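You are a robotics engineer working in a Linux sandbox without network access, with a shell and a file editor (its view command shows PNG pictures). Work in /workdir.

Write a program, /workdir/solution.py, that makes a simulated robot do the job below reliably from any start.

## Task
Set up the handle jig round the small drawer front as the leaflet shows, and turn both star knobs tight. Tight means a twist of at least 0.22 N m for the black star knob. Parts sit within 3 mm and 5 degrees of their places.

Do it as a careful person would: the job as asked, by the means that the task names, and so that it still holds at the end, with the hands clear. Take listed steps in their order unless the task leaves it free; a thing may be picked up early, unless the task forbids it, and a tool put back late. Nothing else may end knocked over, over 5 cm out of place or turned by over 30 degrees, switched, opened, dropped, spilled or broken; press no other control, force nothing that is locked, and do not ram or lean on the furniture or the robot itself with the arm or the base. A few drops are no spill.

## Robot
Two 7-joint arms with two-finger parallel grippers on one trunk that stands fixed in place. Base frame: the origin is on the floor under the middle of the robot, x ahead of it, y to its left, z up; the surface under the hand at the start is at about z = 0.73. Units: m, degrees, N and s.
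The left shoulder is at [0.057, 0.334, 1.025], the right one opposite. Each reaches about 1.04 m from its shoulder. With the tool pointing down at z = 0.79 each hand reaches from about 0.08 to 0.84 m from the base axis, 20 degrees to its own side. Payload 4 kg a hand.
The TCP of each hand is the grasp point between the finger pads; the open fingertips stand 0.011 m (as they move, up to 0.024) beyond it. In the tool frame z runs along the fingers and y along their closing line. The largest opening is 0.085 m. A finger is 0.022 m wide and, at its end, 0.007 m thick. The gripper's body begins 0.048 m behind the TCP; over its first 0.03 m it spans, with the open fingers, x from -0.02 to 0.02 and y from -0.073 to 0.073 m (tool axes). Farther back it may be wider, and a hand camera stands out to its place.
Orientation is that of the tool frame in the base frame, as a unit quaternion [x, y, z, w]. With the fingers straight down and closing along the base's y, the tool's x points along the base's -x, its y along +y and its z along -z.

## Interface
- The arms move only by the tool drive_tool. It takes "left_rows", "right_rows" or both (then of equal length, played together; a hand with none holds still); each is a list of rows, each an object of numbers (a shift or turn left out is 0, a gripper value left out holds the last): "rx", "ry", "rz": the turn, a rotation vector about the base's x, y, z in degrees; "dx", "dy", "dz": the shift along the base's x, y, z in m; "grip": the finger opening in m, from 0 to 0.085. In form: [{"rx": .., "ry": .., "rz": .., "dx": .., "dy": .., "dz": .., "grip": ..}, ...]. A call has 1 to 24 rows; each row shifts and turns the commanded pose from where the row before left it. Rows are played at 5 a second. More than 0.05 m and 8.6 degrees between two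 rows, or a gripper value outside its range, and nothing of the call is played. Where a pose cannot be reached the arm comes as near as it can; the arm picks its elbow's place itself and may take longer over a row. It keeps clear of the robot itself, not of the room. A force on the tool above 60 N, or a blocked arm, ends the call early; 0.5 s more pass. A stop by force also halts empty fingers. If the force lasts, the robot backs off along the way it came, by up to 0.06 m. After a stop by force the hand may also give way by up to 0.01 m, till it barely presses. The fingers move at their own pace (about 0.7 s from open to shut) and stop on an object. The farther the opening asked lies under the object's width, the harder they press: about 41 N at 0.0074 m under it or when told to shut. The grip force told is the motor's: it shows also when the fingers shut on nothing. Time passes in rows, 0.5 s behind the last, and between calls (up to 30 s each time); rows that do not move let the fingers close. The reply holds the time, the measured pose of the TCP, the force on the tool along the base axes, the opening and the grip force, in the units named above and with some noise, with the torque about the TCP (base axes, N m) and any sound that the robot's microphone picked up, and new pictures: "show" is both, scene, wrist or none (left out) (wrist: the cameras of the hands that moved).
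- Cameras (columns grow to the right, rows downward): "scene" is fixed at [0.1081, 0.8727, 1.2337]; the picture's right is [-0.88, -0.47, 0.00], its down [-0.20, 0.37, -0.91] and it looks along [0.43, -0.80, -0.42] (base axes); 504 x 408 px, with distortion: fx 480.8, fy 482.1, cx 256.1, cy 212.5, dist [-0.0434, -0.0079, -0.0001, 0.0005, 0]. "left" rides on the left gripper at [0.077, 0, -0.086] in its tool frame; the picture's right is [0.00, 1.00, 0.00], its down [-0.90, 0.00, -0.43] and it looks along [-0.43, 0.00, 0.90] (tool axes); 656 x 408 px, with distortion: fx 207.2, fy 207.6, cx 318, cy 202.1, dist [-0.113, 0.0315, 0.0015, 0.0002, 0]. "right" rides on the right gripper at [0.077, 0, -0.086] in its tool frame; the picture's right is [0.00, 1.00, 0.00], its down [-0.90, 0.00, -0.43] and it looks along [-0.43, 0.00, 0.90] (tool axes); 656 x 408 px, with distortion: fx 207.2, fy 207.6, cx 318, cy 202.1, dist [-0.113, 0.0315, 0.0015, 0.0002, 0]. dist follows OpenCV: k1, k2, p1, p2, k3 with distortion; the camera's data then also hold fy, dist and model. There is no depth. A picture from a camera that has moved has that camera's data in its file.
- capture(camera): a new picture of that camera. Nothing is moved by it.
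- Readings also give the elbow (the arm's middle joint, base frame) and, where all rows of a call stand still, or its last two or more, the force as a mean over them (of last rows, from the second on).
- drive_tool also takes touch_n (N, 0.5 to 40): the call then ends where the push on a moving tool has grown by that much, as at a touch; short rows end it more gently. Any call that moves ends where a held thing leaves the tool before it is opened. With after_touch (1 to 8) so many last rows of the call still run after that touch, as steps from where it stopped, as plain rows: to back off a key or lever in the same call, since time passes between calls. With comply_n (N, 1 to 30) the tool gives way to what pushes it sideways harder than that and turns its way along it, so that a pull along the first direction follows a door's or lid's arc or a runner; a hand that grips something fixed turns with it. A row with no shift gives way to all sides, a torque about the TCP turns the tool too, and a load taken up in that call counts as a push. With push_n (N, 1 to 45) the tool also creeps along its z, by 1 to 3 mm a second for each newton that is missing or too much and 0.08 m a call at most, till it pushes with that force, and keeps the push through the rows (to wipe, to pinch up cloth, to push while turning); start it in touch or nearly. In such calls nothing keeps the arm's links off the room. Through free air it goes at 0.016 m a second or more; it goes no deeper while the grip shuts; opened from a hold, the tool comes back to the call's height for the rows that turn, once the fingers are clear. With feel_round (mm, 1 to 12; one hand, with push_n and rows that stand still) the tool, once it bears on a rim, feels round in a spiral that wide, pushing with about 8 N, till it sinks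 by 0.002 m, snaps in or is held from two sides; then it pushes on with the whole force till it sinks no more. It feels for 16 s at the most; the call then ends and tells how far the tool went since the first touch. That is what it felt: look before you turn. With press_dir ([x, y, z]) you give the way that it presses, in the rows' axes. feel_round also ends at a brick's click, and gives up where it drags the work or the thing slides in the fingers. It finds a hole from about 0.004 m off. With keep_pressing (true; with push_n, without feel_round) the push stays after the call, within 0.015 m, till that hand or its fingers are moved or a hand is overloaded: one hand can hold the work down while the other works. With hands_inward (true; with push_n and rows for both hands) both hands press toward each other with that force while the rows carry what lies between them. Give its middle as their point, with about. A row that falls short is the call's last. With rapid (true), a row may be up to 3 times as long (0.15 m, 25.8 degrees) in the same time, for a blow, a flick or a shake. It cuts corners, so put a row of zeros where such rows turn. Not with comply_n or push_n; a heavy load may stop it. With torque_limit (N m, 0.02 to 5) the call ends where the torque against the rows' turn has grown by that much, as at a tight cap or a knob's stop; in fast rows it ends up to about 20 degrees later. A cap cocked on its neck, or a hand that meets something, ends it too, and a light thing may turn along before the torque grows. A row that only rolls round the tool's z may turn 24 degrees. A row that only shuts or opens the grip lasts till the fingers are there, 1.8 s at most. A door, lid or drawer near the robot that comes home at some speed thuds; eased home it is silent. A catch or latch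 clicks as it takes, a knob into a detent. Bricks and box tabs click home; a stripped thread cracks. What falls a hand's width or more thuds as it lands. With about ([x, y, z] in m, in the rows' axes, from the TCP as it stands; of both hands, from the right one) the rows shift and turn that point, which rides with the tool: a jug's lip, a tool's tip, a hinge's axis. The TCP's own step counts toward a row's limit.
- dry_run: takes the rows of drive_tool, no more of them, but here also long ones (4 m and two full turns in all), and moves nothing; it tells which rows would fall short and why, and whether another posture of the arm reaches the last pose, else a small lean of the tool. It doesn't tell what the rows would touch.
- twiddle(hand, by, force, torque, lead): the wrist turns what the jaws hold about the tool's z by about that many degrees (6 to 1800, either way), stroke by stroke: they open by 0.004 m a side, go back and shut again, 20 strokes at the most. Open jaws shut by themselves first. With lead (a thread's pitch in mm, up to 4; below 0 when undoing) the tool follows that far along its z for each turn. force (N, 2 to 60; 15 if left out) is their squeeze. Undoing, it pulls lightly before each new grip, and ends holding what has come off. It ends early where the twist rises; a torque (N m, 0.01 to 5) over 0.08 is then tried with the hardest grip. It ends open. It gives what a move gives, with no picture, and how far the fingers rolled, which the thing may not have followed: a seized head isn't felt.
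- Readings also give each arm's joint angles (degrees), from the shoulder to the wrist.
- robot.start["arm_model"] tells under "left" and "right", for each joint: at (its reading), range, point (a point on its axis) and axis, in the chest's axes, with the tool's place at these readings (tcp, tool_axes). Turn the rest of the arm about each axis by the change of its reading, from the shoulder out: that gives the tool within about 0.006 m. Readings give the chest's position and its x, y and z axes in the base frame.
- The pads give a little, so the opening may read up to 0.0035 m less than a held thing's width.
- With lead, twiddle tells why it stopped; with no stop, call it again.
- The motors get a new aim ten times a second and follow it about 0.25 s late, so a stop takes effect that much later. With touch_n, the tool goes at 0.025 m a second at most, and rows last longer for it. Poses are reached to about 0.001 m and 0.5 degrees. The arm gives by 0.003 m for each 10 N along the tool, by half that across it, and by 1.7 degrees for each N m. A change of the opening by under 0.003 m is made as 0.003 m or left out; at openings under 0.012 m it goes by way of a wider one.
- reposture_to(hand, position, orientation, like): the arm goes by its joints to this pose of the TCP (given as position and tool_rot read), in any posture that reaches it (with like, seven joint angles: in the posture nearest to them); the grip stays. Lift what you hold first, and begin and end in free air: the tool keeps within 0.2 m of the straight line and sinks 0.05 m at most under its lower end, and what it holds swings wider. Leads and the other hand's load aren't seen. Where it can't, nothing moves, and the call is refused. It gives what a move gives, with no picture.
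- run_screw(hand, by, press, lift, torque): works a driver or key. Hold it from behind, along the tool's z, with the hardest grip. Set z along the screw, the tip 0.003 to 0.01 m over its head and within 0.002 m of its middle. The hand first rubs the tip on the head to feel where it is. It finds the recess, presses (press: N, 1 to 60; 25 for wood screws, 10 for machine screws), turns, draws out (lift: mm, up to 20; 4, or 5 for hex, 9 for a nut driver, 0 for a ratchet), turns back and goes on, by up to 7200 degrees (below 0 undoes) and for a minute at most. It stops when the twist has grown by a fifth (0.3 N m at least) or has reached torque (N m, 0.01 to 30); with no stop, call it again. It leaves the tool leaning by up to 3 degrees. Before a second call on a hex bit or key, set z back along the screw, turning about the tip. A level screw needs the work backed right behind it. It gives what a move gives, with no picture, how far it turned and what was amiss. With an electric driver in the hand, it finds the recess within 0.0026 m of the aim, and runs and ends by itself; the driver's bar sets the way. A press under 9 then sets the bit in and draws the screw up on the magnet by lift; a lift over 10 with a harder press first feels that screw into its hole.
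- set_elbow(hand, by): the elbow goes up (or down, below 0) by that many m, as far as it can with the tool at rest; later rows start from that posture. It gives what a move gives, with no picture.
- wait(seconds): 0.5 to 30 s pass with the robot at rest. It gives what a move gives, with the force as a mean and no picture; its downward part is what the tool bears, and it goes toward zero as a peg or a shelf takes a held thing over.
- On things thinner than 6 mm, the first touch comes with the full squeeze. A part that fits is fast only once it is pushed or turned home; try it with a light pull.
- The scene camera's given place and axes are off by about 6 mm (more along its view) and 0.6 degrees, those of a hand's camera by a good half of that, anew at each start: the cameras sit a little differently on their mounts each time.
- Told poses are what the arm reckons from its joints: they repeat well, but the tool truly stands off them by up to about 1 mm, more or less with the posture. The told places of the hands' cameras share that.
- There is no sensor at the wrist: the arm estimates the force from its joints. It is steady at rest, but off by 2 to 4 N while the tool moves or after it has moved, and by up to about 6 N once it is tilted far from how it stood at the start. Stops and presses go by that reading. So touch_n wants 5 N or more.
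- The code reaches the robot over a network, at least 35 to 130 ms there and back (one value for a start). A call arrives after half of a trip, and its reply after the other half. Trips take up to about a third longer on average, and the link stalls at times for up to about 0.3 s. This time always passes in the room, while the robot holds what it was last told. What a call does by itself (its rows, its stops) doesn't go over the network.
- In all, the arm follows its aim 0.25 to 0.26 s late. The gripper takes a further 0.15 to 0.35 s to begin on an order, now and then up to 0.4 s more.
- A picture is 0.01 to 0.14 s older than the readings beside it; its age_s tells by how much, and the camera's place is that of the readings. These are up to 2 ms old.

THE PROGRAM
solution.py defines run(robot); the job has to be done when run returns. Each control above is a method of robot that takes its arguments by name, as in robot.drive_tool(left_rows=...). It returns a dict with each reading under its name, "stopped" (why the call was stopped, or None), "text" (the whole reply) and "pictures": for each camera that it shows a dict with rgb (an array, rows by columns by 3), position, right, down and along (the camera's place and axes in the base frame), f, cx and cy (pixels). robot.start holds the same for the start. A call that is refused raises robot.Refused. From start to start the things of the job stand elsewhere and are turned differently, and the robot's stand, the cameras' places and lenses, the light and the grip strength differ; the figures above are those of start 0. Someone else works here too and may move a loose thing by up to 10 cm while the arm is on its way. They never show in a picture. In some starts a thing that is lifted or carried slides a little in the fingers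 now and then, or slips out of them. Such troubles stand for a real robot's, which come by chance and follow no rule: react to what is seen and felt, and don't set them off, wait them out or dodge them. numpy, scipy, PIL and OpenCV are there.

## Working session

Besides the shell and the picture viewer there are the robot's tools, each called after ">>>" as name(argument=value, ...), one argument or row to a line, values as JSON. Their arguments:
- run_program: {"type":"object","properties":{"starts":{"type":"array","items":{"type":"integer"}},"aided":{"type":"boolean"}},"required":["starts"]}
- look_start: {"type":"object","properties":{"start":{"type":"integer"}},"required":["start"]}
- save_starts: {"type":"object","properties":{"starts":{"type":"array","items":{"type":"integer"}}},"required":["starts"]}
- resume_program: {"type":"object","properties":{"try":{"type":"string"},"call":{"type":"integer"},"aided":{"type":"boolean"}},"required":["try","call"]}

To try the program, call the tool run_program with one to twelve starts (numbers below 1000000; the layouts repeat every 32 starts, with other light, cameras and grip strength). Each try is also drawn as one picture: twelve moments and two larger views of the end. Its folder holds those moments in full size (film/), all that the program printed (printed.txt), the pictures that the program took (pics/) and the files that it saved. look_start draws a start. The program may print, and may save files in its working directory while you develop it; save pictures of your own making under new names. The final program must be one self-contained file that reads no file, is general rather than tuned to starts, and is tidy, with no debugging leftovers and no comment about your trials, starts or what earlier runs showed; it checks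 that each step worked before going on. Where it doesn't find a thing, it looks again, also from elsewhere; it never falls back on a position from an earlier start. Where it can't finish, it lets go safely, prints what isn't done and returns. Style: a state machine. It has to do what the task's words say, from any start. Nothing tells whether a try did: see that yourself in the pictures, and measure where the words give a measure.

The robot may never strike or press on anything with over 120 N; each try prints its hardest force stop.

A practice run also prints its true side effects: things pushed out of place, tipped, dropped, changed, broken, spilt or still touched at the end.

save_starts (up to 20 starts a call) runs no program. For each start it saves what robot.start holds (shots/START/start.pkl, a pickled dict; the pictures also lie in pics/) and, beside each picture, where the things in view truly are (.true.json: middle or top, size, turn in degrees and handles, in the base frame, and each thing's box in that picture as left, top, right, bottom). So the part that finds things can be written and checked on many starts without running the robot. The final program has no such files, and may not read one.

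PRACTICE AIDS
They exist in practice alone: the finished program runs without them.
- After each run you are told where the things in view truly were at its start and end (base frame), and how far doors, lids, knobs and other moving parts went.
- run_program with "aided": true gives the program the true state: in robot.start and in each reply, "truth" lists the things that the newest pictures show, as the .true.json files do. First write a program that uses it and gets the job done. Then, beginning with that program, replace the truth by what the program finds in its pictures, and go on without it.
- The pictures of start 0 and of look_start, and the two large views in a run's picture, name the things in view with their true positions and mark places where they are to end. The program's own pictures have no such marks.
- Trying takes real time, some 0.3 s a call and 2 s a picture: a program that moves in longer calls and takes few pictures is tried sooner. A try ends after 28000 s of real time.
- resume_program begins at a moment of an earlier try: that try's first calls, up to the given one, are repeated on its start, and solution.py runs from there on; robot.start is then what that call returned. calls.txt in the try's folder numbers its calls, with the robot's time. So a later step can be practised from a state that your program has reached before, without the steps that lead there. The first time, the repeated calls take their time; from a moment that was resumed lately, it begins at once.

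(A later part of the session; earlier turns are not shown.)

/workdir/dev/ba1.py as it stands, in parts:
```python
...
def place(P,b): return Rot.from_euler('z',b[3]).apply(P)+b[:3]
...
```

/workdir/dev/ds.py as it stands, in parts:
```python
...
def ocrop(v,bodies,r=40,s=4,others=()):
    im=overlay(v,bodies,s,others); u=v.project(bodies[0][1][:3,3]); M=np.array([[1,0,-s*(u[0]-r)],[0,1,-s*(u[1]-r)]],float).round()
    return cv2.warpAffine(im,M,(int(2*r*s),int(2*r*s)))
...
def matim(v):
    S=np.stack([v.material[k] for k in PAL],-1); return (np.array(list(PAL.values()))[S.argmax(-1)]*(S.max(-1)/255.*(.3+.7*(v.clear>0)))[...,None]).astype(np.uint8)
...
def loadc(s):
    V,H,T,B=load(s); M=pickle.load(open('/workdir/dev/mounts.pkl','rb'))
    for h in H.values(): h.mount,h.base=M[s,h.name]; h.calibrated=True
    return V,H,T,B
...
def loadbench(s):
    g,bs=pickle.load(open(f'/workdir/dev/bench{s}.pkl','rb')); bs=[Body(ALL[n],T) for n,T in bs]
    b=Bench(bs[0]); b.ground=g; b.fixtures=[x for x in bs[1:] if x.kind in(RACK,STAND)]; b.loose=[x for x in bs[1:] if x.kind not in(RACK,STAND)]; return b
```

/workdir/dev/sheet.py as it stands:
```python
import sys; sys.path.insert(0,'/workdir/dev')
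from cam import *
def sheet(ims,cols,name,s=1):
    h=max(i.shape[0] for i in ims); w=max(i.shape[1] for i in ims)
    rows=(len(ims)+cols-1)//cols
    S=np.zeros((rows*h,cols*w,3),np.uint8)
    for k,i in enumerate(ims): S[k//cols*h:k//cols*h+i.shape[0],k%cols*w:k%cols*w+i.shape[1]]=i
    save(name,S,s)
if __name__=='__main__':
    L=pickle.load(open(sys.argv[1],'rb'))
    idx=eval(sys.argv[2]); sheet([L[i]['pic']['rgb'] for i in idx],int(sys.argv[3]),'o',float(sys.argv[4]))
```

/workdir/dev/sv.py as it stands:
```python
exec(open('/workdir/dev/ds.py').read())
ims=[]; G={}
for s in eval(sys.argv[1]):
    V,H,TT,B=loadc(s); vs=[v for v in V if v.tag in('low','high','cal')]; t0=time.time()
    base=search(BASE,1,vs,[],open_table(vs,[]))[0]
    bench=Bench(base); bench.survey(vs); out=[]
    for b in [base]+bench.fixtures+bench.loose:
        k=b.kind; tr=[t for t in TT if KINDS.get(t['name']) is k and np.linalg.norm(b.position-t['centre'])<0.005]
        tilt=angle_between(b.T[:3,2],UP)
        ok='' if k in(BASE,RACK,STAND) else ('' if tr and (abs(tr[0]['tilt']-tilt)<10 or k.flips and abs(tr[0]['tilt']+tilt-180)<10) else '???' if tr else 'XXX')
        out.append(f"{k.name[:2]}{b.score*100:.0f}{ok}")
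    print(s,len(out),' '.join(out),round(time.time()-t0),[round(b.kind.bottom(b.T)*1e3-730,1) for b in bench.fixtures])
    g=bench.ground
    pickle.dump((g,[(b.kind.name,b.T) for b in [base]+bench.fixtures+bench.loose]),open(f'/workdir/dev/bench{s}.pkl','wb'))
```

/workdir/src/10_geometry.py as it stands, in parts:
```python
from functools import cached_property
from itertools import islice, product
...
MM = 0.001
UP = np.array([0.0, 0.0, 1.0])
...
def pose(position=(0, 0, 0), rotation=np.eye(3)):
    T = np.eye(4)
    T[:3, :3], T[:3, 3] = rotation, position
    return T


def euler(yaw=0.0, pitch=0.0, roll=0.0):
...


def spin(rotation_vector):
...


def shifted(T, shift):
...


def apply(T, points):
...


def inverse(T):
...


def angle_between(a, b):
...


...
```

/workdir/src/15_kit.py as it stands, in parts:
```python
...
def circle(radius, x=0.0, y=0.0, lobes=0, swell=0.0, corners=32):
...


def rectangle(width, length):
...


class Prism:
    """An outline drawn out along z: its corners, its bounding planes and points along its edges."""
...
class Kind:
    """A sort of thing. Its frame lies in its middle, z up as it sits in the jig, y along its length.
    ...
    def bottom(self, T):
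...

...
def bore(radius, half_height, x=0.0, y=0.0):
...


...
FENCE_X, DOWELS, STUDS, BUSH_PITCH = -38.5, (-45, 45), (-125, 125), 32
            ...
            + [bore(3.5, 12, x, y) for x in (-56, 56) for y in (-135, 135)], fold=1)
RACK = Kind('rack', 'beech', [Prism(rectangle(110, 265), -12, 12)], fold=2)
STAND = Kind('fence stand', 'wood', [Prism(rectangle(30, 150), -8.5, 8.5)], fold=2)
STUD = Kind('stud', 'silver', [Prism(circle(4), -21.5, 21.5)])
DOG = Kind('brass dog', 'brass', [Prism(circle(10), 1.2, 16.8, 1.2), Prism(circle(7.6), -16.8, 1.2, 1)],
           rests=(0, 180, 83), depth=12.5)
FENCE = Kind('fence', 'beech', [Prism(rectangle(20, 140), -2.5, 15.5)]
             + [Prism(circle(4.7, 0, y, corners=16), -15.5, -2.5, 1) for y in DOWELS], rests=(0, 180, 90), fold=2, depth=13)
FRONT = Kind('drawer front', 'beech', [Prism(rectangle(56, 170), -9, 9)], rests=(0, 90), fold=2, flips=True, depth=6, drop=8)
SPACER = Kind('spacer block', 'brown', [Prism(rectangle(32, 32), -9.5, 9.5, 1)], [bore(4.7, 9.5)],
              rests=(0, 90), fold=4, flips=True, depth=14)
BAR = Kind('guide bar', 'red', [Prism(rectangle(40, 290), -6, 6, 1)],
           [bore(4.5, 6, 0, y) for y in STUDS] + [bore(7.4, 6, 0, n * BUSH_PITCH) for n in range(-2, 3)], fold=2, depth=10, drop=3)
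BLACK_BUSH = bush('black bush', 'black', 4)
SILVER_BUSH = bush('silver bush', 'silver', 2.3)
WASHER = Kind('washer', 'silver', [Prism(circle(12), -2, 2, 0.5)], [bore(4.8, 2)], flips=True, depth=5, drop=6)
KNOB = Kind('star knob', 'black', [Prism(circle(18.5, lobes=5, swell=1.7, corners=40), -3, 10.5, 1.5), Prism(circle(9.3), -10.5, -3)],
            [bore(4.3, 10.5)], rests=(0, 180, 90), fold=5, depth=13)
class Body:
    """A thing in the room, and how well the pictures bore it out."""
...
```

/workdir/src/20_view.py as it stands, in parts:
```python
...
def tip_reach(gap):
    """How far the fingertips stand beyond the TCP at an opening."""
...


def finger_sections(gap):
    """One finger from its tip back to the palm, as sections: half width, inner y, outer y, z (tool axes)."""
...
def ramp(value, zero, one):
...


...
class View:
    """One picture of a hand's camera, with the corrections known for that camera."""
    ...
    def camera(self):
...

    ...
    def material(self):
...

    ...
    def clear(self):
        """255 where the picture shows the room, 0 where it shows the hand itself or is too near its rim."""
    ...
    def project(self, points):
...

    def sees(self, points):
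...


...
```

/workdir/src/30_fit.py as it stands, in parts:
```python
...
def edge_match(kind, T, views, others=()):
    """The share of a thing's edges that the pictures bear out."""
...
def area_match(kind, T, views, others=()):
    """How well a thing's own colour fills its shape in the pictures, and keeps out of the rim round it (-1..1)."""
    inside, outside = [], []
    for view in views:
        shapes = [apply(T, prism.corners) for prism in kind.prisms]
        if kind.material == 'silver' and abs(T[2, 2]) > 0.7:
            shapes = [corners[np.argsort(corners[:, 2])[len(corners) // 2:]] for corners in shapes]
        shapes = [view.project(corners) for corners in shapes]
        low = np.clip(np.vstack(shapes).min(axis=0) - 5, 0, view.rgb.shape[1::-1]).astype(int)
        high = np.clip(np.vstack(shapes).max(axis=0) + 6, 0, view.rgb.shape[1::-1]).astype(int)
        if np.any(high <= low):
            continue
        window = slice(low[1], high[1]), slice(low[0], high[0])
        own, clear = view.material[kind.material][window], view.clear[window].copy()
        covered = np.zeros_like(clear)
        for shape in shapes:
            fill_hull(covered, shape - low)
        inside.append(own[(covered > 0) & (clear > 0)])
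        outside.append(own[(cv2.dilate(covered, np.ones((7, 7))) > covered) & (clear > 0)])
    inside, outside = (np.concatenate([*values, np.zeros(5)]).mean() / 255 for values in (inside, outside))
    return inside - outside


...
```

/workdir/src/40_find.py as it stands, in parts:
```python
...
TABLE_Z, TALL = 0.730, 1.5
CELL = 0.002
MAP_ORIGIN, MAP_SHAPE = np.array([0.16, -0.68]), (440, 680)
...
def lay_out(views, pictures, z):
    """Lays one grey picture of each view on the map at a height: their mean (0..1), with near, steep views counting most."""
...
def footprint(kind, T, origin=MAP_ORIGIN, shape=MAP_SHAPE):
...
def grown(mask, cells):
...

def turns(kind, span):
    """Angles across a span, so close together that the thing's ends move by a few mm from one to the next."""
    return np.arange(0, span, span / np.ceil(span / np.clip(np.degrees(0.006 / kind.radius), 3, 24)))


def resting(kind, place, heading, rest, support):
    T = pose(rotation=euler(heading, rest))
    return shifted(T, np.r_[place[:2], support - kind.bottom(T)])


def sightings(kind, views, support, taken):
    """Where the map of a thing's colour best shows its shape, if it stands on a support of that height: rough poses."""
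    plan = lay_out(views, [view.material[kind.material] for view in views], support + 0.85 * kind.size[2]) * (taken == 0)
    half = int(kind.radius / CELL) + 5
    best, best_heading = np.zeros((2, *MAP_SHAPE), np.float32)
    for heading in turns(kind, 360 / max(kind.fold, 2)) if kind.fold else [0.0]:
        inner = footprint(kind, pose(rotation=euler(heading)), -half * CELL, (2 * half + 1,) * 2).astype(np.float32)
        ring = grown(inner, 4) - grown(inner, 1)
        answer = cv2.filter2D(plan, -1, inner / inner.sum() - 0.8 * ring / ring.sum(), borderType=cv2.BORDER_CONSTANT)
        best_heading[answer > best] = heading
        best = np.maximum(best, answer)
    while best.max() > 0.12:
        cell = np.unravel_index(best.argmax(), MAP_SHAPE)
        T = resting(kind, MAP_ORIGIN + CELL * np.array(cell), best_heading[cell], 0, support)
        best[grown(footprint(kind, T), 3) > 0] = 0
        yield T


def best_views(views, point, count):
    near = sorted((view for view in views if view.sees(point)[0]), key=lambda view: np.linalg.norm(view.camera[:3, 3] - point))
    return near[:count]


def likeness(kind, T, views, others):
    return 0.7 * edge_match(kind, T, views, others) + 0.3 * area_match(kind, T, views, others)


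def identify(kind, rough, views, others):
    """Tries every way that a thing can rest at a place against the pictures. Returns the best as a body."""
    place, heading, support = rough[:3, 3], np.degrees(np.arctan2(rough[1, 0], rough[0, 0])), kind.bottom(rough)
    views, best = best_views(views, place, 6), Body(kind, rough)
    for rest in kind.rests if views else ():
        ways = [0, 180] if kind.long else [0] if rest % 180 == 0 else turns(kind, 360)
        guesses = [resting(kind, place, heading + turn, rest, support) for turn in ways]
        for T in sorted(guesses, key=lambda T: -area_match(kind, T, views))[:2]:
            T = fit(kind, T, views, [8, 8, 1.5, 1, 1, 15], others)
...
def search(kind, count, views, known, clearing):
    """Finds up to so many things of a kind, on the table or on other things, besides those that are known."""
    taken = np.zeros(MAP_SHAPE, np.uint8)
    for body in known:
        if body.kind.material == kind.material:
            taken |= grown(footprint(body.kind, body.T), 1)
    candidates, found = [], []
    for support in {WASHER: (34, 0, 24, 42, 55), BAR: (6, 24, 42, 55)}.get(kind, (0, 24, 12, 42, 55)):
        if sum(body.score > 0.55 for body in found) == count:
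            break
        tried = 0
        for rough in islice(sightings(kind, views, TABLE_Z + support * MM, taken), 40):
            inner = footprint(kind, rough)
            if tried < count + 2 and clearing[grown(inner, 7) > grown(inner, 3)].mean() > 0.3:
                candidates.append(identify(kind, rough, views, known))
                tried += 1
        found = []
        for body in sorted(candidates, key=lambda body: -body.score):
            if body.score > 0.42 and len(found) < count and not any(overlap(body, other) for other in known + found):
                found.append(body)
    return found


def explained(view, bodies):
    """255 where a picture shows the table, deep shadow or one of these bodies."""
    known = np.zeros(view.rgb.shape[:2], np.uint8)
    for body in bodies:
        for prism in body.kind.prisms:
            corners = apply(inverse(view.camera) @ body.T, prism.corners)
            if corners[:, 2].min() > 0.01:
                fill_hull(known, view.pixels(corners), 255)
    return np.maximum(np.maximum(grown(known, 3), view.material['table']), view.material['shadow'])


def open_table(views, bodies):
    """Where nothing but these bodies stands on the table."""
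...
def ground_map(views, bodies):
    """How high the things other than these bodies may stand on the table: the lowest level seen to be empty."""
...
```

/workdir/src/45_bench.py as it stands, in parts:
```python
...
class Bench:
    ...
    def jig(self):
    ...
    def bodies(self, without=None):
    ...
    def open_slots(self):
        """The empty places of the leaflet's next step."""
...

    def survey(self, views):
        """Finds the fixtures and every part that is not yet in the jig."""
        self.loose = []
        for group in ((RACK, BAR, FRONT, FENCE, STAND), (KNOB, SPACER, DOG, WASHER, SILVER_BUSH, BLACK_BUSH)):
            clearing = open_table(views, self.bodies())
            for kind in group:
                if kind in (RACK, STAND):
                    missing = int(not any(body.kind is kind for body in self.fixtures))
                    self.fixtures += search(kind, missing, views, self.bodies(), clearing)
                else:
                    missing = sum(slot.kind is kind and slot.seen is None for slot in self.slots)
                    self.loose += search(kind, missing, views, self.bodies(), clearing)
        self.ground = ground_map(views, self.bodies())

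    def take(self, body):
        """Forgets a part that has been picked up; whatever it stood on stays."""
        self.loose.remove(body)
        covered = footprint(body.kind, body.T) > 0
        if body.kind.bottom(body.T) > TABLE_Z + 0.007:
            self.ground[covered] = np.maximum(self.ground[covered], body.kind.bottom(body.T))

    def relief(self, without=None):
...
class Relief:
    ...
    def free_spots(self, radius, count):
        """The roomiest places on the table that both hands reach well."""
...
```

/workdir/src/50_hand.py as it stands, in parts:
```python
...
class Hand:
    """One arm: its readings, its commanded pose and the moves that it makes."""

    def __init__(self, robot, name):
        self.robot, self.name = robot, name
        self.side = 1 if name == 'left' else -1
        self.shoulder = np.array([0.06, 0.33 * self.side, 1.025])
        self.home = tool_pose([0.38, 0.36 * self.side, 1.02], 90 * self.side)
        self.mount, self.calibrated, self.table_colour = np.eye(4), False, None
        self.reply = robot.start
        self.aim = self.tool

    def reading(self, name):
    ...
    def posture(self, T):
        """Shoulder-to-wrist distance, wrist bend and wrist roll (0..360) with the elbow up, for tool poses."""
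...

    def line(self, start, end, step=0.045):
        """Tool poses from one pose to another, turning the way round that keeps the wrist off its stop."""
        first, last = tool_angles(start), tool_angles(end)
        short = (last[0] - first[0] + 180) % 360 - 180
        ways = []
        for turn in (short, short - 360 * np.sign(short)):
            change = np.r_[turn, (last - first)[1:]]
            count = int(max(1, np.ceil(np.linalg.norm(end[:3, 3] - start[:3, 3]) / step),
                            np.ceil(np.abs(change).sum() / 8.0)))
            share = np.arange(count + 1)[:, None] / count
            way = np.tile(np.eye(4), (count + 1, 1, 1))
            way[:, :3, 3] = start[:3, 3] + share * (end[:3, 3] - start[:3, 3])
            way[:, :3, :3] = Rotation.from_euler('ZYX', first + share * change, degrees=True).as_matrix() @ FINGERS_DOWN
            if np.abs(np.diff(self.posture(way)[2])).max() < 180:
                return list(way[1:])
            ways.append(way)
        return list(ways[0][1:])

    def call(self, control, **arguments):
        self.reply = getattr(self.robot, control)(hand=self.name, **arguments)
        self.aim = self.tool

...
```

```bash
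cd /workdir && python - <<'EOF'
p='src/40_find.py'; s=open(p).read()
a=s.index("def turns"); b=s.index("def explained")
s=s[:a]+'''def resting(kind, place, heading, rest, support):
    T = pose(rotation=euler(heading, rest))
    return shifted(T, np.r_[place[:2], support - kind.bottom(T)])


def sightings(kind, rest, support, views, taken):
    """Where the map of a thing's colour best shows its shape, if it rests in that way at that height: rough poses."""
    level = support + 1.6 * resting(kind, (0, 0), 0, rest, 0)[2, 3]
    plan = lay_out(views, [view.material[kind.material] for view in views], level) * (taken == 0)
    half = int(kind.radius / CELL) + 5
    span = 180 if rest else 360 / max(kind.fold, 2) if kind.fold else 1
    best, best_heading = np.zeros((2, *MAP_SHAPE), np.float32)
    for heading in np.linspace(0, span, int(np.ceil(span / np.clip(np.degrees(0.006 / kind.radius), 3, 20))), endpoint=False):
        inner = footprint(kind, pose(rotation=euler(heading, rest)), -half * CELL, (2 * half + 1,) * 2).astype(np.float32)
        ring = grown(inner, 4) - grown(inner, 1)
        answer = cv2.filter2D(plan, -1, inner / inner.sum() - 0.8 * ring / ring.sum(), borderType=cv2.BORDER_CONSTANT)
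        best_heading[answer > best] = heading
        best = np.maximum(best, answer)
    while best.max() > 0.12:
        cell = np.unravel_index(best.argmax(), MAP_SHAPE)
        T = resting(kind, MAP_ORIGIN + CELL * np.array(cell), best_heading[cell], rest, support)
        best[grown(footprint(kind, T), 3) > 0] = 0
        yield T


def best_views(views, point, count):
    near = sorted((view for view in views if view.sees(point)[0]), key=lambda view: np.linalg.norm(view.camera[:3, 3] - point))
    return near[:count]


def likeness(kind, T, views, others):
    return 0.7 * edge_match(kind, T, views, others) + 0.3 * area_match(kind, T, views, others)


def identify(kind, rough, views, others):
    """Fits a thing near a rough pose, trying it either way up or either way round. Returns the best as a body."""
    views, best = best_views(views, rough[:3, 3], 6), Body(kind, rough)
    guesses = [rough]
    if rough[2, 2] < 0.7:
        guesses = [pose(rough[:3, 3], euler(turn) @ rough[:3, :3]) for turn in ((0, 180) if kind.long else range(0, 360, 30))]
        guesses = sorted(guesses, key=lambda T: -area_match(kind, T, views))[:4]
    elif 180 in kind.rests or kind.fold == 1:
        guesses.append(rough @ pose(rotation=euler(180) if kind.fold == 1 else euler(0, 180)))
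    for guess in guesses if views else ():
        T = fit(kind, guess, views, [8, 8, 1.5, 1, 1, 15], others)
        score = likeness(kind, T, views, others)
        if 180 in kind.rests and not kind.long:
            score -= 0.2 * ramp(abs(T[2, 3] - guess[2, 3]), 0.0015, 0.008)
        if score > best.score:
            best = Body(kind, T, score)
    return best


def overlap(body, other):
    """Whether the core of one body lies inside another."""
    core = np.outer([-0.3, 0, 0.3], [0, body.kind.size[1], 0]) + 0.1 * body.kind.size[2] * UP
    core = apply(inverse(other.T) @ body.T, core)
    return any(np.all(core @ prism.planes.T < prism.offsets, axis=1).any() for prism in other.kind.prisms)


def search(kind, count, views, known, clearing):
    """Finds up to so many things of a kind, on the table or on other things, besides those that are known."""
    taken = np.zeros(MAP_SHAPE, np.uint8)
    for body in known:
        if body.kind.material == kind.material:
            taken |= grown(footprint(body.kind, body.T), 1)

    def stands_free(T):
        inner = footprint(kind, T)
        return clearing[grown(inner, 7) > grown(inner, 3)].mean() > 0.4

    candidates, found = [], []
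    supports = {WASHER: (34, 0, 24, 42, 55), BAR: (6, 24, 42, 55)}.get(kind, (0, 24, 12, 42, 55) if kind.depth else (0,))
    for support, rest in product(supports, [rest for rest in kind.rests if rest != 180]):
        if sum(body.score > 0.58 for body in found) == count:
            break
        spots = filter(stands_free, islice(sightings(kind, rest, TABLE_Z + support * MM, views, taken), 30))
        candidates += [identify(kind, rough, views, known) for rough in islice(spots, count + 2)]
        found = []
        for body in sorted(candidates, key=lambda body: -body.score):
            if body.score > 0.45 and len(found) < count and not any(overlap(body, other) for other in known + found):
                found.append(body)
    return found


'''+s[b:]
open(p,'w').write(s)
p='src/15_kit.py'; s=open(p).read()
s=s.replace("[Prism(rectangle(30, 150), -8.5, 8.5)], fold=2)","[Prism(rectangle(30, 150), -8.5, 8.5)], [bore(5.9, 8.5, 0, y) for y in DOWELS], fold=2)")
s=s.replace("Kind('rack', 'beech'","Kind('rack', 'wood'")
open(p,'w').write(s)
p='src/45_bench.py'; s=open(p).read()
a=s.index("    def survey"); b=s.index("    def take")
s=s[:a]+'''    def survey(self, views):
        """Finds the fixtures and every part that is not yet in the jig."""
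        self.loose = []
        clearing = open_table(views, self.bodies())
        self.fixtures = self.fixtures or search(RACK, 1, views, self.bodies(), clearing)
        for kind in (BAR, FRONT, FENCE, STAND, KNOB, SPACER, DOG, WASHER, SILVER_BUSH, BLACK_BUSH):
            if kind is not STAND:
                missing = sum(slot.kind is kind and slot.seen is None for slot in self.slots)
                self.loose += search(kind, missing, views, self.bodies(), clearing)
                continue
            if not any(body.kind is STAND for body in self.fixtures):
                raised = [body for body in self.loose if body.kind is FENCE and 0.002 < FENCE.bottom(body.T) - TABLE_Z < 0.007]
                self.fixtures += ([Body(STAND, shifted(body.T, -0.011 * UP)) for body in raised]
                                  or search(STAND, 1, views, self.bodies(), clearing))
            clearing = open_table(views, self.bodies())
        self.ground = ground_map(views, self.bodies())

'''+s[b:]
s=s.replace('''                continue
            if not any''','''                continue
            if not any''')
open(p,'w').write(s)
p='src/40_find.py'; s=open(p).read()
s=s.replace("        if body.kind.material == kind.material:","        if body.kind.material == kind.material or (body.kind is RACK and kind.long):")
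open(p,'w').write(s)
EOF
python - <<'EOF'
exec(open('/workdir/dev/ds.py').read())
D={s:(loadc(s),loadbench(s)) for s in (0,5,20)}
for w,l,h in ((110,265,24),(110,260,30),(106,260,30),(108,262,28),(104,256,32)):
    k=Kind('r','wood',[Prism(rectangle(w,l),-h/2,h/2)]); o=[]
    for s in D:
        (V,H,TT,B),b=D[s]; T=b.fixtures[0].T.copy(); T[2,3]=TABLE_Z+h/2; vs=best_views(V,T[:3,3],20)
        T=fit(k,T,vs,[8,8,.5,.2,.2,3],b.loose+[b.base]); o+=[round(edge_match(k,T,vs,b.loose+[b.base]),2),round(k.bottom(T)*1e3-730,1)]
    print(w,l,h,np.array(o))
EOF
```

```text
Traceback (most recent call last):
  File "<stdin>", line 7, in <module>
  File "/workdir/src/30_fit.py", line 100, in fit
    jacobian = np.vstack([trace.jacobian(T) for trace in traces])
ValueError: need at least one array to concatenate
```

```bash
cd /workdir && python - <<'EOF'
exec(open('/workdir/dev/ds.py').read())
D={s:(loadc(s),loadbench(s)) for s in (0,5,20)}
for w,l,h in ((110,265,24),(110,260,30),(106,260,30),(108,262,28),(108,260,26),(104,256,32)):
    k=Kind('r','wood',[Prism(rectangle(w,l),-h/2,h/2)]); o=[]
    for s in D:
        (V,H,TT,B),b=D[s]; T=b.fixtures[0].T.copy(); T[2,3]=TABLE_Z+h/2e3; vs=best_views(V,T[:3,3],20)
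        T=fit(k,T,vs,[8,8,.5,.2,.2,3],b.loose+[b.base]); o+=[round(edge_match(k,T,vs,b.loose+[b.base]),2),round(k.bottom(T)*1e3-730,1)]
    print(w,l,h,np.array(o))
EOF
```

```text
110 265 24 [ 0.63 -3.2   0.65 -3.3   0.64 -3.6 ]
110 260 30 [ 0.8  -6.1   0.81 -5.6   0.86 -5.9 ]
106 260 30 [ 0.57 -5.5   0.56 -5.9   0.69 -5.7 ]
108 262 28 [ 0.56 -5.6   0.61 -5.4   0.62 -5.5 ]
108 260 26 [ 0.75 -2.1   0.72 -1.6   0.73 -1.9 ]
104 256 32 [ 0.41 -7.4   0.37 -6.6   0.38 -7.6 ]
```

```bash
cd /workdir && sed -i 's/rectangle(110, 265)/rectangle(110, 260)/' src/15_kit.py && (python dev/sv.py 'STARTS[:6]' > /tmp/a.txt & python dev/sv.py 'STARTS[6:]' >/tmp/b.txt; wait; cat /tmp/a.txt /tmp/b.txt | sed 's/np.float64//g')
cat > src/60_plan.py <<'EOF'


# ---------------------------------------------------------------------------------------------- planning grasps and ways

LOOK_HEIGHT = 0.045


@cache
def hand_points(*gaps):
    """Points over the hand's skin, in the tool frame, with the fingers at each of these openings."""
    points = []
    for gap in gaps:
        sections = finger_sections(gap)
        for half, inner, outer, z in np.vstack([np.linspace(*pair, 3, endpoint=False) for pair in zip(sections, sections[1:])]):
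            across = (inner, (inner + outer) / 2, outer) if z > sections[1, 3] else (outer - 0.007, outer)
            points += product(np.linspace(-half, half, 5), across + tuple(-y for y in across), [z])
    points += [(*rim, z) for z in (-0.07, -0.1, -0.14) for rim in circle(0.043, corners=20)]
    points += [(*rim, z) for z in (-0.17, -0.24, -0.32) for rim in circle(0.052, corners=16)]
    points += [(*rim, z) for z in (-0.072, -0.095, -0.12) for rim in circle(0.024, 0.085, corners=10)]
    points += product((0.05, 0.085), (-0.045, 0, 0.045), (-0.14, -0.18))
    return np.array(points)


def part_points(kind):
    return kind.edges[kind.edge_owner < len(kind.prisms), :3]


def pad_middle(kind):
    """The point of a thing that the pads should cover, in its own frame."""
    return (kind.size[2] - kind.depth) / 2 * UP


@cache
def grasps(kind):
    """The ways to hold a kind of thing: tool poses in its frame, and what each costs."""
    poses, costs = [], []
    offsets = (0, -15, 15, -30, 30) if kind.long else (0, -3.5, 3.5, -7, 7)
    backs = [back for back in (0, 1.5, 3, 4.5) if back == 0 or back * MM < kind.depth / 2 - 0.001]
    for sign, lean, offset, back in product((-1, 1), np.arange(-180, 180, 7.5), offsets, backs):
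        if abs(lean) <= (22.5 if kind is WASHER else 45 if kind.long else 180):
            closing = sign * kind.across
            along = spin(np.radians(lean) * closing) @ -UP
            sideways = np.cross(closing, along)
            reach = kind.depth / 2 - back * MM - tip_reach(kind.width)
            poses.append(pose(pad_middle(kind) + reach * along + offset * MM * sideways, np.c_[sideways, closing, along]))
            costs.append(0.25 * back + abs(offset) * (0.03 if kind.long else 0.1))
    return np.array(poses), np.array(costs)


def lean_of(poses):
    return angle_between(poses[..., :3, 2], -UP)


class Plan:
    """One carry: the hand, the part, the tool's pose in the part's frame and in the room, the opening and the goal."""

    def __init__(self, hand, body, grasp, pick, opening, goal, slot, drop, cost):
        self.hand, self.body, self.grasp, self.pick, self.opening = hand, body, grasp, pick, opening
        self.goal, self.slot, self.drop, self.cost = goal, slot, drop, cost


def strain(hand, poses):
    """What it costs a hand to work at these poses and a little above them; inf where it cannot."""
    raised = poses.copy()
    raised[:, 2, 3] += 0.06
    ease, lean = np.minimum(hand.ease(poses), hand.ease(raised)), lean_of(poses)
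    sideways = np.abs(poses[:, 2, 1])
    return np.where((ease > 0.05) & (lean < 66) & (sideways < 0.5), 1.5 * ramp(ease, 0.8, 0) ** 2 + (lean / 30) ** 2, np.inf)


def crowding(intrusion):
    """What it costs to come so near to other things; inf where the hand would touch them."""
    return np.array([0, 0.25, 0.9, 3.0, np.inf])[np.sum(intrusion > -0.0008, axis=1)]


def pick_choices(hand, body, relief):
    """The tool poses from which a hand can take a part: their grasps, poses, openings and costs."""
    kind = body.kind
    twins, (family, costs) = kind.twins(body.T), grasps(kind)
    twins = twins[(np.abs(twins[:, 2, :3] @ kind.across) < 0.45) & ((twins[:, 2, 2] > -0.5) | (not kind.flips))]
    if kind.fold == 0 and abs(body.T[2, 2]) < 0.97:
        twins = twins[np.abs(twins[:, 2, 1]) < 0.05]
    picks = (twins[:, None] @ family).reshape(-1, 4, 4)
    held, costs = np.tile(family, (len(twins), 1, 1)), np.tile(costs, len(twins))
    if kind.long:
        # A long part swings into line between the pads, so the hand may roll a little to reach it.
        pivot = pose(tip_reach(kind.width) * UP)
        rolls = np.array([0, -4, 4, -8, 8])
        picks = np.vstack([picks @ pivot @ pose(rotation=euler(roll=roll)) @ inverse(pivot) for roll in rolls])
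        held, costs = np.tile(held, (5, 1, 1)), np.concatenate([costs + 0.4 * abs(roll) for roll in rolls])
    costs = costs + strain(hand, picks) + 0.002 * np.abs(hand.posture(picks)[2] - hand.posture(hand.tool)[2])
    order = np.argsort(costs)[:min(np.isfinite(costs).sum(), 4000)]
    held, picks, costs = held[order], picks[order], costs[order]
    openings = kind.width + np.array([0.016, 0.010, 0.006])
    extra = np.array([crowding(relief.intrusion(picks, hand_points(kind.width, opening))) + penalty
                      for opening, penalty in zip(openings, (0, 0.3, 1.0))]).reshape(3, -1)
    return held, picks, openings[extra.argmin(axis=0)], costs + extra.min(axis=0)


def plan_carry(hand, body, goals, relief, limit=np.inf):
    """The cheapest way for a hand to carry a part to one of the goals, which are (pose, slot); None if there is none."""
    kind, best = body.kind, None
    held, picks, openings, costs = pick_choices(hand, body, relief)
    _, firsts = np.unique(np.round(held[np.argsort(costs)] * 2000).reshape(-1, 16), axis=0, return_index=True)
    chosen = np.argsort(costs)[firsts]
    chosen = chosen[costs[chosen] < limit]
    targets = np.array([T for T, _ in goals])
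    pick, goal = (index.ravel() for index in np.meshgrid(chosen, np.arange(len(goals))))
    places = targets[goal] @ held[pick]
    totals = costs[pick] + strain(hand, places) + 0.002 * np.abs(hand.posture(places)[2] - hand.posture(picks[pick])[2])
    totals += 0.5 * np.linalg.norm(places[:, :2, 3] - picks[pick, :2, 3], axis=1)
    order = np.argsort(totals)
    points = hand_points(kind.width, kind.width + 0.007)
    for first in range(0, len(order), 200):
        batch = order[first:first + 200]
        if not totals[batch[0]] < limit:
            break
        intrusion = relief.intrusion(places[batch], points)
        drops = np.maximum(intrusion[:, 0] + 0.001, 0)
        allowed = kind.drop if goals[0][1] else 0.003
        final = totals[batch] + 0.3 * crowding(intrusion - drops[:, None]) + 150 * drops
        final[drops > allowed] = np.inf
        if final.min() < limit:
            n, limit = batch[final.argmin()], final.min()
            best = Plan(hand, body, held[pick[n]], picks[pick[n]], openings[pick[n]], targets[goal[n]], goals[goal[n]][1],
                        drops[final.argmin()], limit)
    return best


def slot_goals(bench, kind):
    return [(T, slot) for slot in bench.open_slots() if slot.kind is kind
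            for T in kind.twins(bench.base.T @ slot.local) if T[2, 2] > 0]


def table_goals(body, relief):
    """Free places on the table where a part can be set down the right way up, or a quarter turn nearer to that."""
    kind = body.kind
    rest = kind.rests[-1] if body.T[2, 2] < -0.5 and not kind.flips else 0
    return [(resting(kind, spot, heading, rest, TABLE_Z), None)
            for spot in relief.free_spots(kind.radius, 5) for heading in range(0, 360, 20)]


def plan_route(hand, end, relief, points):
    """Tool poses that lead to a pose: up, across as low as is safe, and down. None if no way is clear."""
    start = hand.aim
    hub = np.array([0.44, 0.2 * hand.side])
    for detour, height in product((False, True), np.r_[0, np.arange(0.78, 1.0, 0.01)]):
        first, last = (shifted(T, max(height - T[2, 3], 0) * UP) for T in (start, end))
        stops = [first, last]
        if detour:
            stops[1:1] = [pose(np.r_[hub, max(first[2, 3], last[2, 3])], T[:3, :3]) for T in (start, end)]
        way = np.array([first] + hand.lines(stops, 0.012))
        ease = hand.ease(way)
        if ease.min() > min(0.02, ease[0] - 0.01) and relief.intrusion(way, points)[:, 2].max() < -0.006:
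            return [*stops, end]
    return None
EOF
python - <<'EOF'
p='/workdir/src/10_geometry.py'; s=open(p).read()
s=s.replace("from functools import cached_property","from functools import cache, cached_property")
open(p,'w').write(s)
p='/workdir/src/50_hand.py'; s=open(p).read()
a=s.index("    def call(")
s=s[:a]+'''    def lines(self, stops, step):
        return [T for start, end in zip(stops, stops[1:]) if not np.allclose(start, end, atol=1e-5)
                for T in self.line(start, end, step)]

    def call(self, control, **arguments):
        self.reply = getattr(self.robot, control)(hand=self.name, **arguments)

    def drive(self, way, grip=None, show=False, **options):
        """Plays tool poses as rows, starting from where the tool is. False if the move was stopped."""
        last = self.tool
        way = list(way) or [last]
        for first in range(0, len(way), 24):
            rows = []
            for T in way[first:first + 24]:
                turn = Rotation.from_matrix(T[:3, :3] @ last[:3, :3].T).as_rotvec(degrees=True)
                row = dict(zip(('dx', 'dy', 'dz', 'rx', 'ry', 'rz'), np.r_[T[:3, 3] - last[:3, 3], turn].tolist()))
                rows.append(row if grip is None else dict(row, grip=float(grip)))
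                last = T
            if show and first + 24 >= len(way):
                options['show'] = 'wrist'
            self.reply = self.robot.drive_tool(**{f'{self.name}_rows': rows}, **options)
            if self.reply['stopped']:
                return False
        return True

    def move(self, *stops, step=0.04, **options):
        return self.drive(self.lines([self.tool, *stops], step), **options)

    def settle(self, T):
        """Goes to a pose and makes up for what the arm falls short by."""
        for _ in range(3):
            miss = inverse(T) @ self.tool
            if np.linalg.norm(miss[:3, 3]) < 0.0003 and Rotation.from_matrix(miss[:3, :3]).magnitude() < np.radians(0.15):
                break
            if not self.move(T, step=0.01):
                return False
        return True

    def set_fingers(self, gap):
        self.drive([self.tool] * 2, grip=gap)

    def look(self):
        self.drive([], show=True)
        return View(self.reply['pictures'][self.name], self, self.tool, self.gap)

    def reposture(self, T):
        """Goes to a pose by the joints, with the elbow up and the wrist unflipped."""
        self.call('reposture_to', position=T[:3, 3].tolist(), orientation=Rotation.from_matrix(T[:3, :3]).as_quat().tolist(),
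                  like=[0, 25, 0, 95, 0, 60, 90])
'''
s=s.replace("        self.aim = self.tool\n","").replace("its readings, its commanded pose and the moves","its readings and the moves").replace("def line(self, start, end, step=0.045)","def line(self, start, end, step)")
open(p,'w').write(s)
p='/workdir/src/60_plan.py'; s=open(p).read()
s=s.replace("start = hand.aim","start = hand.tool")
open(p,'w').write(s)
EOF
```

```text
0 19 ba83 ra79 fe0 gu68 dr76 fe58 st87 st74 sp82 sp79 br70 br69 br63 br58 wa84 wa79 si88 si87 bl78 19 [(0.0), (-1.2)]
2 19 ba83 ra78 fe70 gu72 dr74 fe81 st87 st84 sp78 sp70 br76 br75 br70 br65 wa82 wa77 si88 si77 bl63 10 [(0.7), (0.7)]
4 19 ba86 ra82 fe67 gu67 dr75 fe86 st86 st85 sp85 sp81 br73 br73 br73 br63 wa83 wa81 si89 si56 bl62 18 [(0.1), (0.9)]
5 19 ba75 ra80 fe71 gu59 dr76 fe81 st76 st73 sp75 sp75 br72 br63 br61 br56 wa79 wa63 si82 si80 bl63 23 [(0.4), (1.8)]
11 19 ba76 ra80 fe65 gu61 dr80 fe68 st83 st81 sp82 sp79 br72 br71 br71 br64 wa84 wa84 si86 si80 bl73 10 [(0.2), (1.4)]
12 19 ba87 ra83 fe71 gu68 dr75 fe80 st88 st88 sp80 sp74 br75 br68 br65 br60 wa81 wa81 si86 si85 bl62 10 [(0.7), (0.4)]
14 19 ba87 ra79 fe68 gu70 dr77 fe75 st82 st82 sp82 sp72 br73 br72 br72 br69 wa80 wa80 si85 si81 bl59 11 [(-0.5), (1.0)]
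18 19 ba87 ra81 fe69 gu70 dr78 fe86 st85 st85 sp81 sp79 br72 br72 br71 br64 wa80 wa77 si90 si88 bl56 16 [(-0.7), (0.6)]
19 19 ba85 ra79 fe0 gu70 dr81 fe63 st83 st81 sp81 sp73 br75 br71 br70 br68 wa73 wa68 si88 si80 bl60 10 [(0.2), (-1.6)]
20 18 ba85 ra83 fe71 gu68 dr78 fe84 st86 st86 sp80 sp70 br77 br74 br68 br64 wa82 wa82 si89 bl74 21 [(-0.1), (0.1)]
27 19 ba76 ra77 fe67 gu65 dr78 fe81 st82 st74 sp73 sp68 br69 br66 br63 br61 wa82 wa75 si81 si73 bl63 11 [(-0.1), (0.0)]
31 19 ba86 ra82 fe69 gu70 dr75 fe74 st86 st85 sp79 sp76 br74 br73 br69 br68 wa82 wa79 si90 si88 bl73 10 [(0.0), (0.2)]
```

```bash
cd /workdir && python - <<'EOF'
exec(open('/workdir/dev/ds.py').read())
ims=[]
for s,P in ((20,[0.679,0.353,0.74]),(4,[0.487,0.131,0.74])):
    V,H,TT,B=loadc(s); b=loadbench(s); vs=[v for v in V if v.tag in('low','high','cal')]; k=SILVER_BUSH
    known=[x for x in b.bodies() if x.kind is not k]; c=open_table(vs,[x for x in b.bodies() if x.kind.long])
    for rest in (0,90):
      for i,rough in enumerate(islice(sightings(k,rest,TABLE_Z,vs,np.zeros(MAP_SHAPE)),60)):
        inner=footprint(k,rough); o=c[grown(inner,7)>grown(inner,3)].mean()
        if o<.4 and np.linalg.norm(rough[:3,3]-P)>.02: continue
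        x=identify(k,rough,vs,known)
        if np.linalg.norm(rough[:3,3]-P)<.02: xb=x
        print(s,rest,i,rough[:2,3],round(o,2),round(x.score,2),x.position,round(angle_between(x.T[:3,2],UP)))
        if i>12 and np.linalg.norm(rough[:3,3]-P)<.02: break
    for v in best_views(vs,np.array(P),6): ims.append(ocrop(v,[(k,xb.T)],20,5,known))
    for v in best_views(vs,np.array(P),6):
        u=v.project(np.array(P)).astype(int); ims.append(cv2.resize(cv2.getRectSubPix(matim(v),(40,40),(float(u[0]),float(u[1]))),None,fx=5,fy=5,interpolation=0))
sheet(ims,6,'o')
EOF
```

```text
20 0 0 [0.57  0.304] 1.0 0.89 [0.5706 0.3035 0.7417] 1
20 0 1 [0.678 0.35 ] 0.79 0.41 [0.6756 0.3499 0.7373] 0
20 0 2 [ 0.804 -0.25 ] 0.64 0.33 [ 0.8055 -0.2492  0.7391] 179
20 0 3 [0.816 0.108] 0.45 0.25 [0.8131 0.109  0.7422] 0
20 0 4 [0.818 0.152] 0.61 0.27 [0.8206 0.1533 0.7401] 179
20 0 5 [0.812 0.09 ] 0.5 0.28 [0.8129 0.0917 0.7403] 180
20 0 6 [ 0.806 -0.05 ] 0.5 0.27 [ 0.8064 -0.0476  0.7397] 1
20 0 7 [0.82  0.126] 0.4 0.2 [0.8191 0.1256 0.742 ] 0
20 0 8 [ 0.812 -0.032] 0.42 0.22 [ 0.8093 -0.0321  0.742 ] 1
20 0 10 [ 0.8   -0.136] 0.55 0.21 [ 0.8032 -0.1364  0.7384] 180
20 0 11 [ 0.81  -0.084] 0.43 0.19 [ 0.8088 -0.0824  0.7399] 0
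20 0 12 [0.814 0.06 ] 0.45 0.25 [0.812  0.0599 0.7418] 0
20 0 15 [ 0.8   -0.154] 0.53 0.22 [ 0.802  -0.1545  0.7388] 179
20 0 17 [ 0.208 -0.448] 0.51 0.12 [ 0.2034 -0.4497  0.7399] 180
20 0 18 [ 0.798 -0.172] 0.56 0.25 [ 0.8007 -0.1728  0.7406] 180
20 0 19 [ 0.208 -0.496] 0.49 0.14 [ 0.2127 -0.4923  0.7423] 0
20 0 20 [ 0.798 -0.19 ] 0.55 0.2 [ 0.798  -0.1903  0.7378] 1
20 0 22 [ 0.8   -0.118] 0.56 0.21 [ 0.7994 -0.1177  0.7382] 1
20 0 24 [ 0.21  -0.526] 0.5 0.14 [ 0.2149 -0.5206  0.7402] 180
20 0 25 [0.792 0.528] 0.62 0.23 [0.79   0.5255 0.7401] 0
20 0 27 [0.738 0.25 ] 1.0 0.25 [0.7351 0.2554 0.7421] 180
20 0 29 [ 0.21  -0.412] 0.68 0.14 [ 0.2151 -0.4111  0.7426] 0
20 0 30 [ 0.798 -0.22 ] 0.53 0.26 [ 0.7992 -0.2205  0.7429] 180
20 0 31 [ 0.802 -0.068] 0.56 0.22 [ 0.8042 -0.0657  0.7394] 180
20 0 37 [ 0.802 -0.1  ] 0.53 0.27 [ 0.8053 -0.101   0.7403] 179
20 0 39 [0.884 0.52 ] 0.43 0.22 [0.8849 0.5227 0.7408] 180
20 0 40 [ 0.208 -0.466] 0.49 0.13 [ 0.2127 -0.4602  0.7418] 0
20 0 43 [0.74  0.196] 1.0 0.23 [0.7375 0.1986 0.7433] 0
20 0 48 [0.834 0.158] 0.5 0.24 [0.833  0.1555 0.74  ] 0
20 0 49 [0.844 0.518] 0.47 0.2 [0.8416 0.5141 0.7436] 180
20 0 51 [0.81  0.016] 0.49 0.13 [0.8133 0.0165 0.7387] 180
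20 0 54 [0.812 0.038] 0.47 0.15 [0.8102 0.0407 0.7427] 0
20 0 59 [ 0.21 -0.43] 0.54 0.17 [ 0.2137 -0.4316  0.7429] 0
20 90 0 [0.676 0.35 ] 0.76 0.44 [0.6801 0.3514 0.7407] 90
20 90 1 [0.572 0.304] 1.0 0.35 [0.572  0.3042 0.743 ] 90
20 90 2 [ 0.808 -0.25 ] 0.63 0.33 [ 0.8061 -0.248   0.742 ] 91
20 90 3 [0.816 0.102] 0.45 0.3 [0.8209 0.103  0.7397] 90
20 90 4 [ 0.808 -0.05 ] 0.47 0.28 [ 0.8115 -0.0499  0.74  ] 90
20 90 5 [0.822 0.152] 0.59 0.37 [0.8237 0.1513 0.7386] 89
20 90 6 [0.82  0.122] 0.42 0.25 [0.8213 0.1227 0.7402] 90
20 90 7 [0.81  0.084] 0.52 0.29 [0.8116 0.0837 0.7407] 90
20 90 8 [ 0.812 -0.03 ] 0.45 0.26 [ 0.8145 -0.0305  0.7401] 90
20 90 10 [ 0.8   -0.142] 0.54 0.24 [ 0.805  -0.1421  0.7398] 90
20 90 12 [ 0.8   -0.162] 0.53 0.24 [ 0.8043 -0.162   0.7393] 90
20 90 13 [0.814 0.058] 0.45 0.31 [0.8183 0.0567 0.7408] 90
20 90 14 [ 0.204 -0.448] 0.55 0.22 [ 0.2014 -0.4459  0.7382] 91
20 90 15 [ 0.8   -0.182] 0.53 0.29 [ 0.8015 -0.1816  0.7416] 90
20 90 18 [ 0.802 -0.122] 0.53 0.27 [ 0.805  -0.1225  0.74  ] 90
20 90 20 [ 0.798 -0.202] 0.54 0.24 [ 0.8026 -0.2024  0.7391] 90
20 90 22 [ 0.204 -0.498] 0.45 0.18 [ 0.2004 -0.4988  0.7371] 89
20 90 23 [ 0.798 -0.222] 0.53 0.29 [ 0.8002 -0.2212  0.7412] 91
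20 90 25 [0.792 0.528] 0.6 0.27 [0.7941 0.5316 0.7407] 90
20 90 26 [ 0.806 -0.07 ] 0.5 0.26 [ 0.8117 -0.0718  0.7387] 90
20 90 27 [ 0.208 -0.416] 0.73 0.21 [ 0.2016 -0.4182  0.7387] 90
20 90 30 [ 0.208 -0.466] 0.49 0.23 [ 0.2017 -0.4665  0.7384] 89
20 90 31 [ 0.204 -0.528] 0.44 0.23 [ 0.2028 -0.5315  0.7394] 90
20 90 34 [ 0.802 -0.102] 0.52 0.21 [ 0.8063 -0.1018  0.739 ] 90
20 90 41 [0.842 0.518] 0.47 0.24 [0.8434 0.5227 0.7411] 90
20 90 42 [0.812 0.02 ] 0.47 0.19 [0.8177 0.0186 0.7398] 90
20 90 45 [0.738 0.248] 1.0 0.05 [0.738  0.248  0.7402] 90
20 90 54 [ 0.274 -0.612] 0.53 0.28 [ 0.2678 -0.6225  0.7392] 90
20 90 55 [ 0.316 -0.616] 0.51 0.3 [ 0.3114 -0.623   0.7387] 90
4 0 0 [0.516 0.192] 1.0 0.89 [0.5156 0.1901 0.7414] 1
4 0 1 [0.486 0.13 ] 1.0 0.49 [0.4826 0.1304 0.741 ] 179
4 0 2 [ 0.824 -0.188] 0.63 0.33 [ 0.8256 -0.1879  0.7384] 179
4 0 3 [0.738 0.304] 1.0 0.18 [0.7365 0.3073 0.7435] 0
4 0 5 [ 0.422 -0.564] 0.53 0.23 [ 0.4267 -0.5674  0.739 ] 180
4 0 6 [0.848 0.566] 0.45 0.25 [0.8483 0.5625 0.7408] 0
4 0 7 [0.824 0.018] 0.47 0.26 [0.8213 0.0181 0.7415] 0
4 0 9 [ 0.816 -0.128] 0.55 0.24 [ 0.819  -0.1272  0.7388] 180
4 0 10 [ 0.816 -0.148] 0.54 0.28 [ 0.8186 -0.1478  0.7399] 179
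4 0 11 [ 0.816 -0.11 ] 0.56 0.23 [ 0.8189 -0.1101  0.7385] 180
4 0 12 [0.852 0.22 ] 0.4 0.24 [0.8515 0.2209 0.7409] 0
4 0 13 [ 0.816 -0.092] 0.56 0.26 [ 0.8178 -0.0926  0.7397] 180
4 0 16 [ 0.342 -0.562] 0.54 0.23 [ 0.3406 -0.5583  0.7399] 0
4 0 17 [ 0.232 -0.564] 0.43 0.22 [ 0.2374 -0.5533  0.7399] 0
4 0 18 [ 0.816 -0.166] 0.54 0.27 [ 0.8183 -0.1665  0.7398] 180
4 0 19 [0.828 0.168] 0.46 0.23 [0.8257 0.1679 0.7417] 0
4 0 20 [ 0.208 -0.534] 0.46 0.16 [ 0.2125 -0.5389  0.7417] 0
4 0 21 [ 0.816 -0.064] 0.57 0.29 [ 0.8183 -0.0637  0.7404] 180
4 0 24 [ 0.396 -0.562] 0.54 0.21 [ 0.394  -0.5677  0.7394] 180
4 0 25 [0.818 0.   ] 0.56 0.26 [0.8218 0.0007 0.7393] 179
4 0 26 [ 0.208 -0.464] 0.49 0.14 [ 0.2115 -0.4604  0.7406] 0
4 0 27 [ 0.298 -0.562] 0.53 0.24 [ 0.2997 -0.5581  0.7409] 0
4 0 28 [0.834 0.218] 0.63 0.23 [0.8349 0.2158 0.7389] 179
4 0 29 [ 0.824 -0.022] 0.46 0.16 [ 0.8265 -0.0213  0.7389] 0
4 0 33 [ 0.324 -0.562] 0.54 0.17 [ 0.3246 -0.559   0.7379] 0
4 0 37 [0.828 0.036] 0.42 0.19 [0.8272 0.0352 0.7422] 0
4 0 42 [0.738 0.24 ] 1.0 0.13 [0.7371 0.2437 0.7416] 180
4 0 44 [ 0.378 -0.562] 0.54 0.25 [ 0.3769 -0.5578  0.7408] 0
4 0 49 [0.83  0.566] 0.51 0.23 [0.8314 0.566  0.7422] 180
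4 0 51 [0.824 0.15 ] 0.51 0.23 [0.8277 0.1504 0.7392] 180
4 0 54 [ 0.36  -0.562] 0.54 0.23 [ 0.3579 -0.5591  0.7395] 0
4 0 58 [ 0.208 -0.434] 0.49 0.19 [ 0.2039 -0.4322  0.7413] 180
4 0 59 [ 0.208 -0.516] 0.49 0.12 [ 0.2125 -0.5175  0.741 ] 0
4 90 0 [0.486 0.13 ] 1.0 0.56 [0.4854 0.1319 0.7382] 88
4 90 1 [0.516 0.192] 1.0 0.39 [0.5179 0.1915 0.7419] 90
4 90 2 [ 0.826 -0.188] 0.62 0.36 [ 0.8268 -0.1884  0.74  ] 91
4 90 4 [0.846 0.568] 0.4 0.32 [0.8464 0.5731 0.7394] 90
4 90 5 [ 0.422 -0.568] 0.5 0.33 [ 0.4224 -0.5709  0.7401] 90
4 90 6 [0.738 0.302] 1.0 0.03 [0.738  0.302  0.7402] 90
4 90 7 [0.824 0.012] 0.47 0.3 [0.8274 0.0124 0.7402] 90
4 90 8 [ 0.818 -0.128] 0.53 0.3 [ 0.82   -0.1284  0.7407] 90
4 90 10 [ 0.818 -0.148] 0.51 0.29 [ 0.8197 -0.1483  0.741 ] 90
4 90 11 [ 0.818 -0.108] 0.53 0.28 [ 0.821  -0.1094  0.7403] 90
4 90 12 [0.836 0.216] 0.61 0.31 [0.8403 0.2157 0.7407] 89
4 90 13 [ 0.818 -0.088] 0.53 0.24 [ 0.819  -0.089   0.7405] 90
4 90 15 [ 0.818 -0.068] 0.54 0.28 [ 0.8214 -0.0686  0.7405] 91
4 90 16 [0.828 0.164] 0.46 0.27 [0.8324 0.1655 0.7403] 89
4 90 17 [ 0.34  -0.566] 0.51 0.32 [ 0.3376 -0.5712  0.7396] 90
4 90 19 [ 0.396 -0.568] 0.49 0.28 [ 0.3928 -0.57    0.7404] 90
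4 90 20 [ 0.208 -0.532] 0.47 0.22 [ 0.2013 -0.5346  0.7387] 90
4 90 21 [ 0.232 -0.568] 0.41 0.31 [ 0.2331 -0.5707  0.7396] 89
4 90 22 [ 0.296 -0.566] 0.5 0.33 [ 0.2958 -0.5715  0.7393] 89
4 90 25 [ 0.826 -0.026] 0.43 0.28 [ 0.8283 -0.0237  0.7403] 90
4 90 27 [0.826 0.032] 0.43 0.25 [0.8255 0.0293 0.7417] 89
4 90 28 [ 0.204 -0.466] 0.45 0.26 [ 0.2005 -0.4644  0.7379] 89
4 90 30 [ 0.322 -0.566] 0.51 0.33 [ 0.3175 -0.5718  0.7391] 90
4 90 31 [ 0.378 -0.568] 0.49 0.31 [ 0.3743 -0.572   0.7387] 90
4 90 35 [ 0.356 -0.566] 0.51 0.31 [ 0.354  -0.5721  0.7386] 90
4 90 41 [ 0.814 -0.168] 0.57 0.21 [ 0.8161 -0.1674  0.7397] 91
4 90 42 [ 0.208 -0.432] 0.49 0.29 [ 0.2035 -0.4393  0.7396] 91
4 90 45 [ 0.28  -0.566] 0.5 0.35 [ 0.2753 -0.5716  0.739 ] 90
4 90 46 [ 0.818 -0.048] 0.54 0.25 [ 0.8208 -0.0499  0.74  ] 90
4 90 48 [ 0.208 -0.506] 0.49 0.19 [ 0.2006 -0.5091  0.7379] 90
4 90 50 [ 0.256 -0.566] 0.5 0.34 [ 0.2545 -0.5706  0.7396] 89
4 90 53 [ 0.844 -0.192] 0.4 0.22 [ 0.8431 -0.1923  0.7411] 89
4 90 55 [0.826 0.566] 0.5 0.23 [0.824  0.5696 0.7401] 90
4 90 56 [0.738 0.238] 1.0 0.03 [0.738  0.238  0.7402] 90
```

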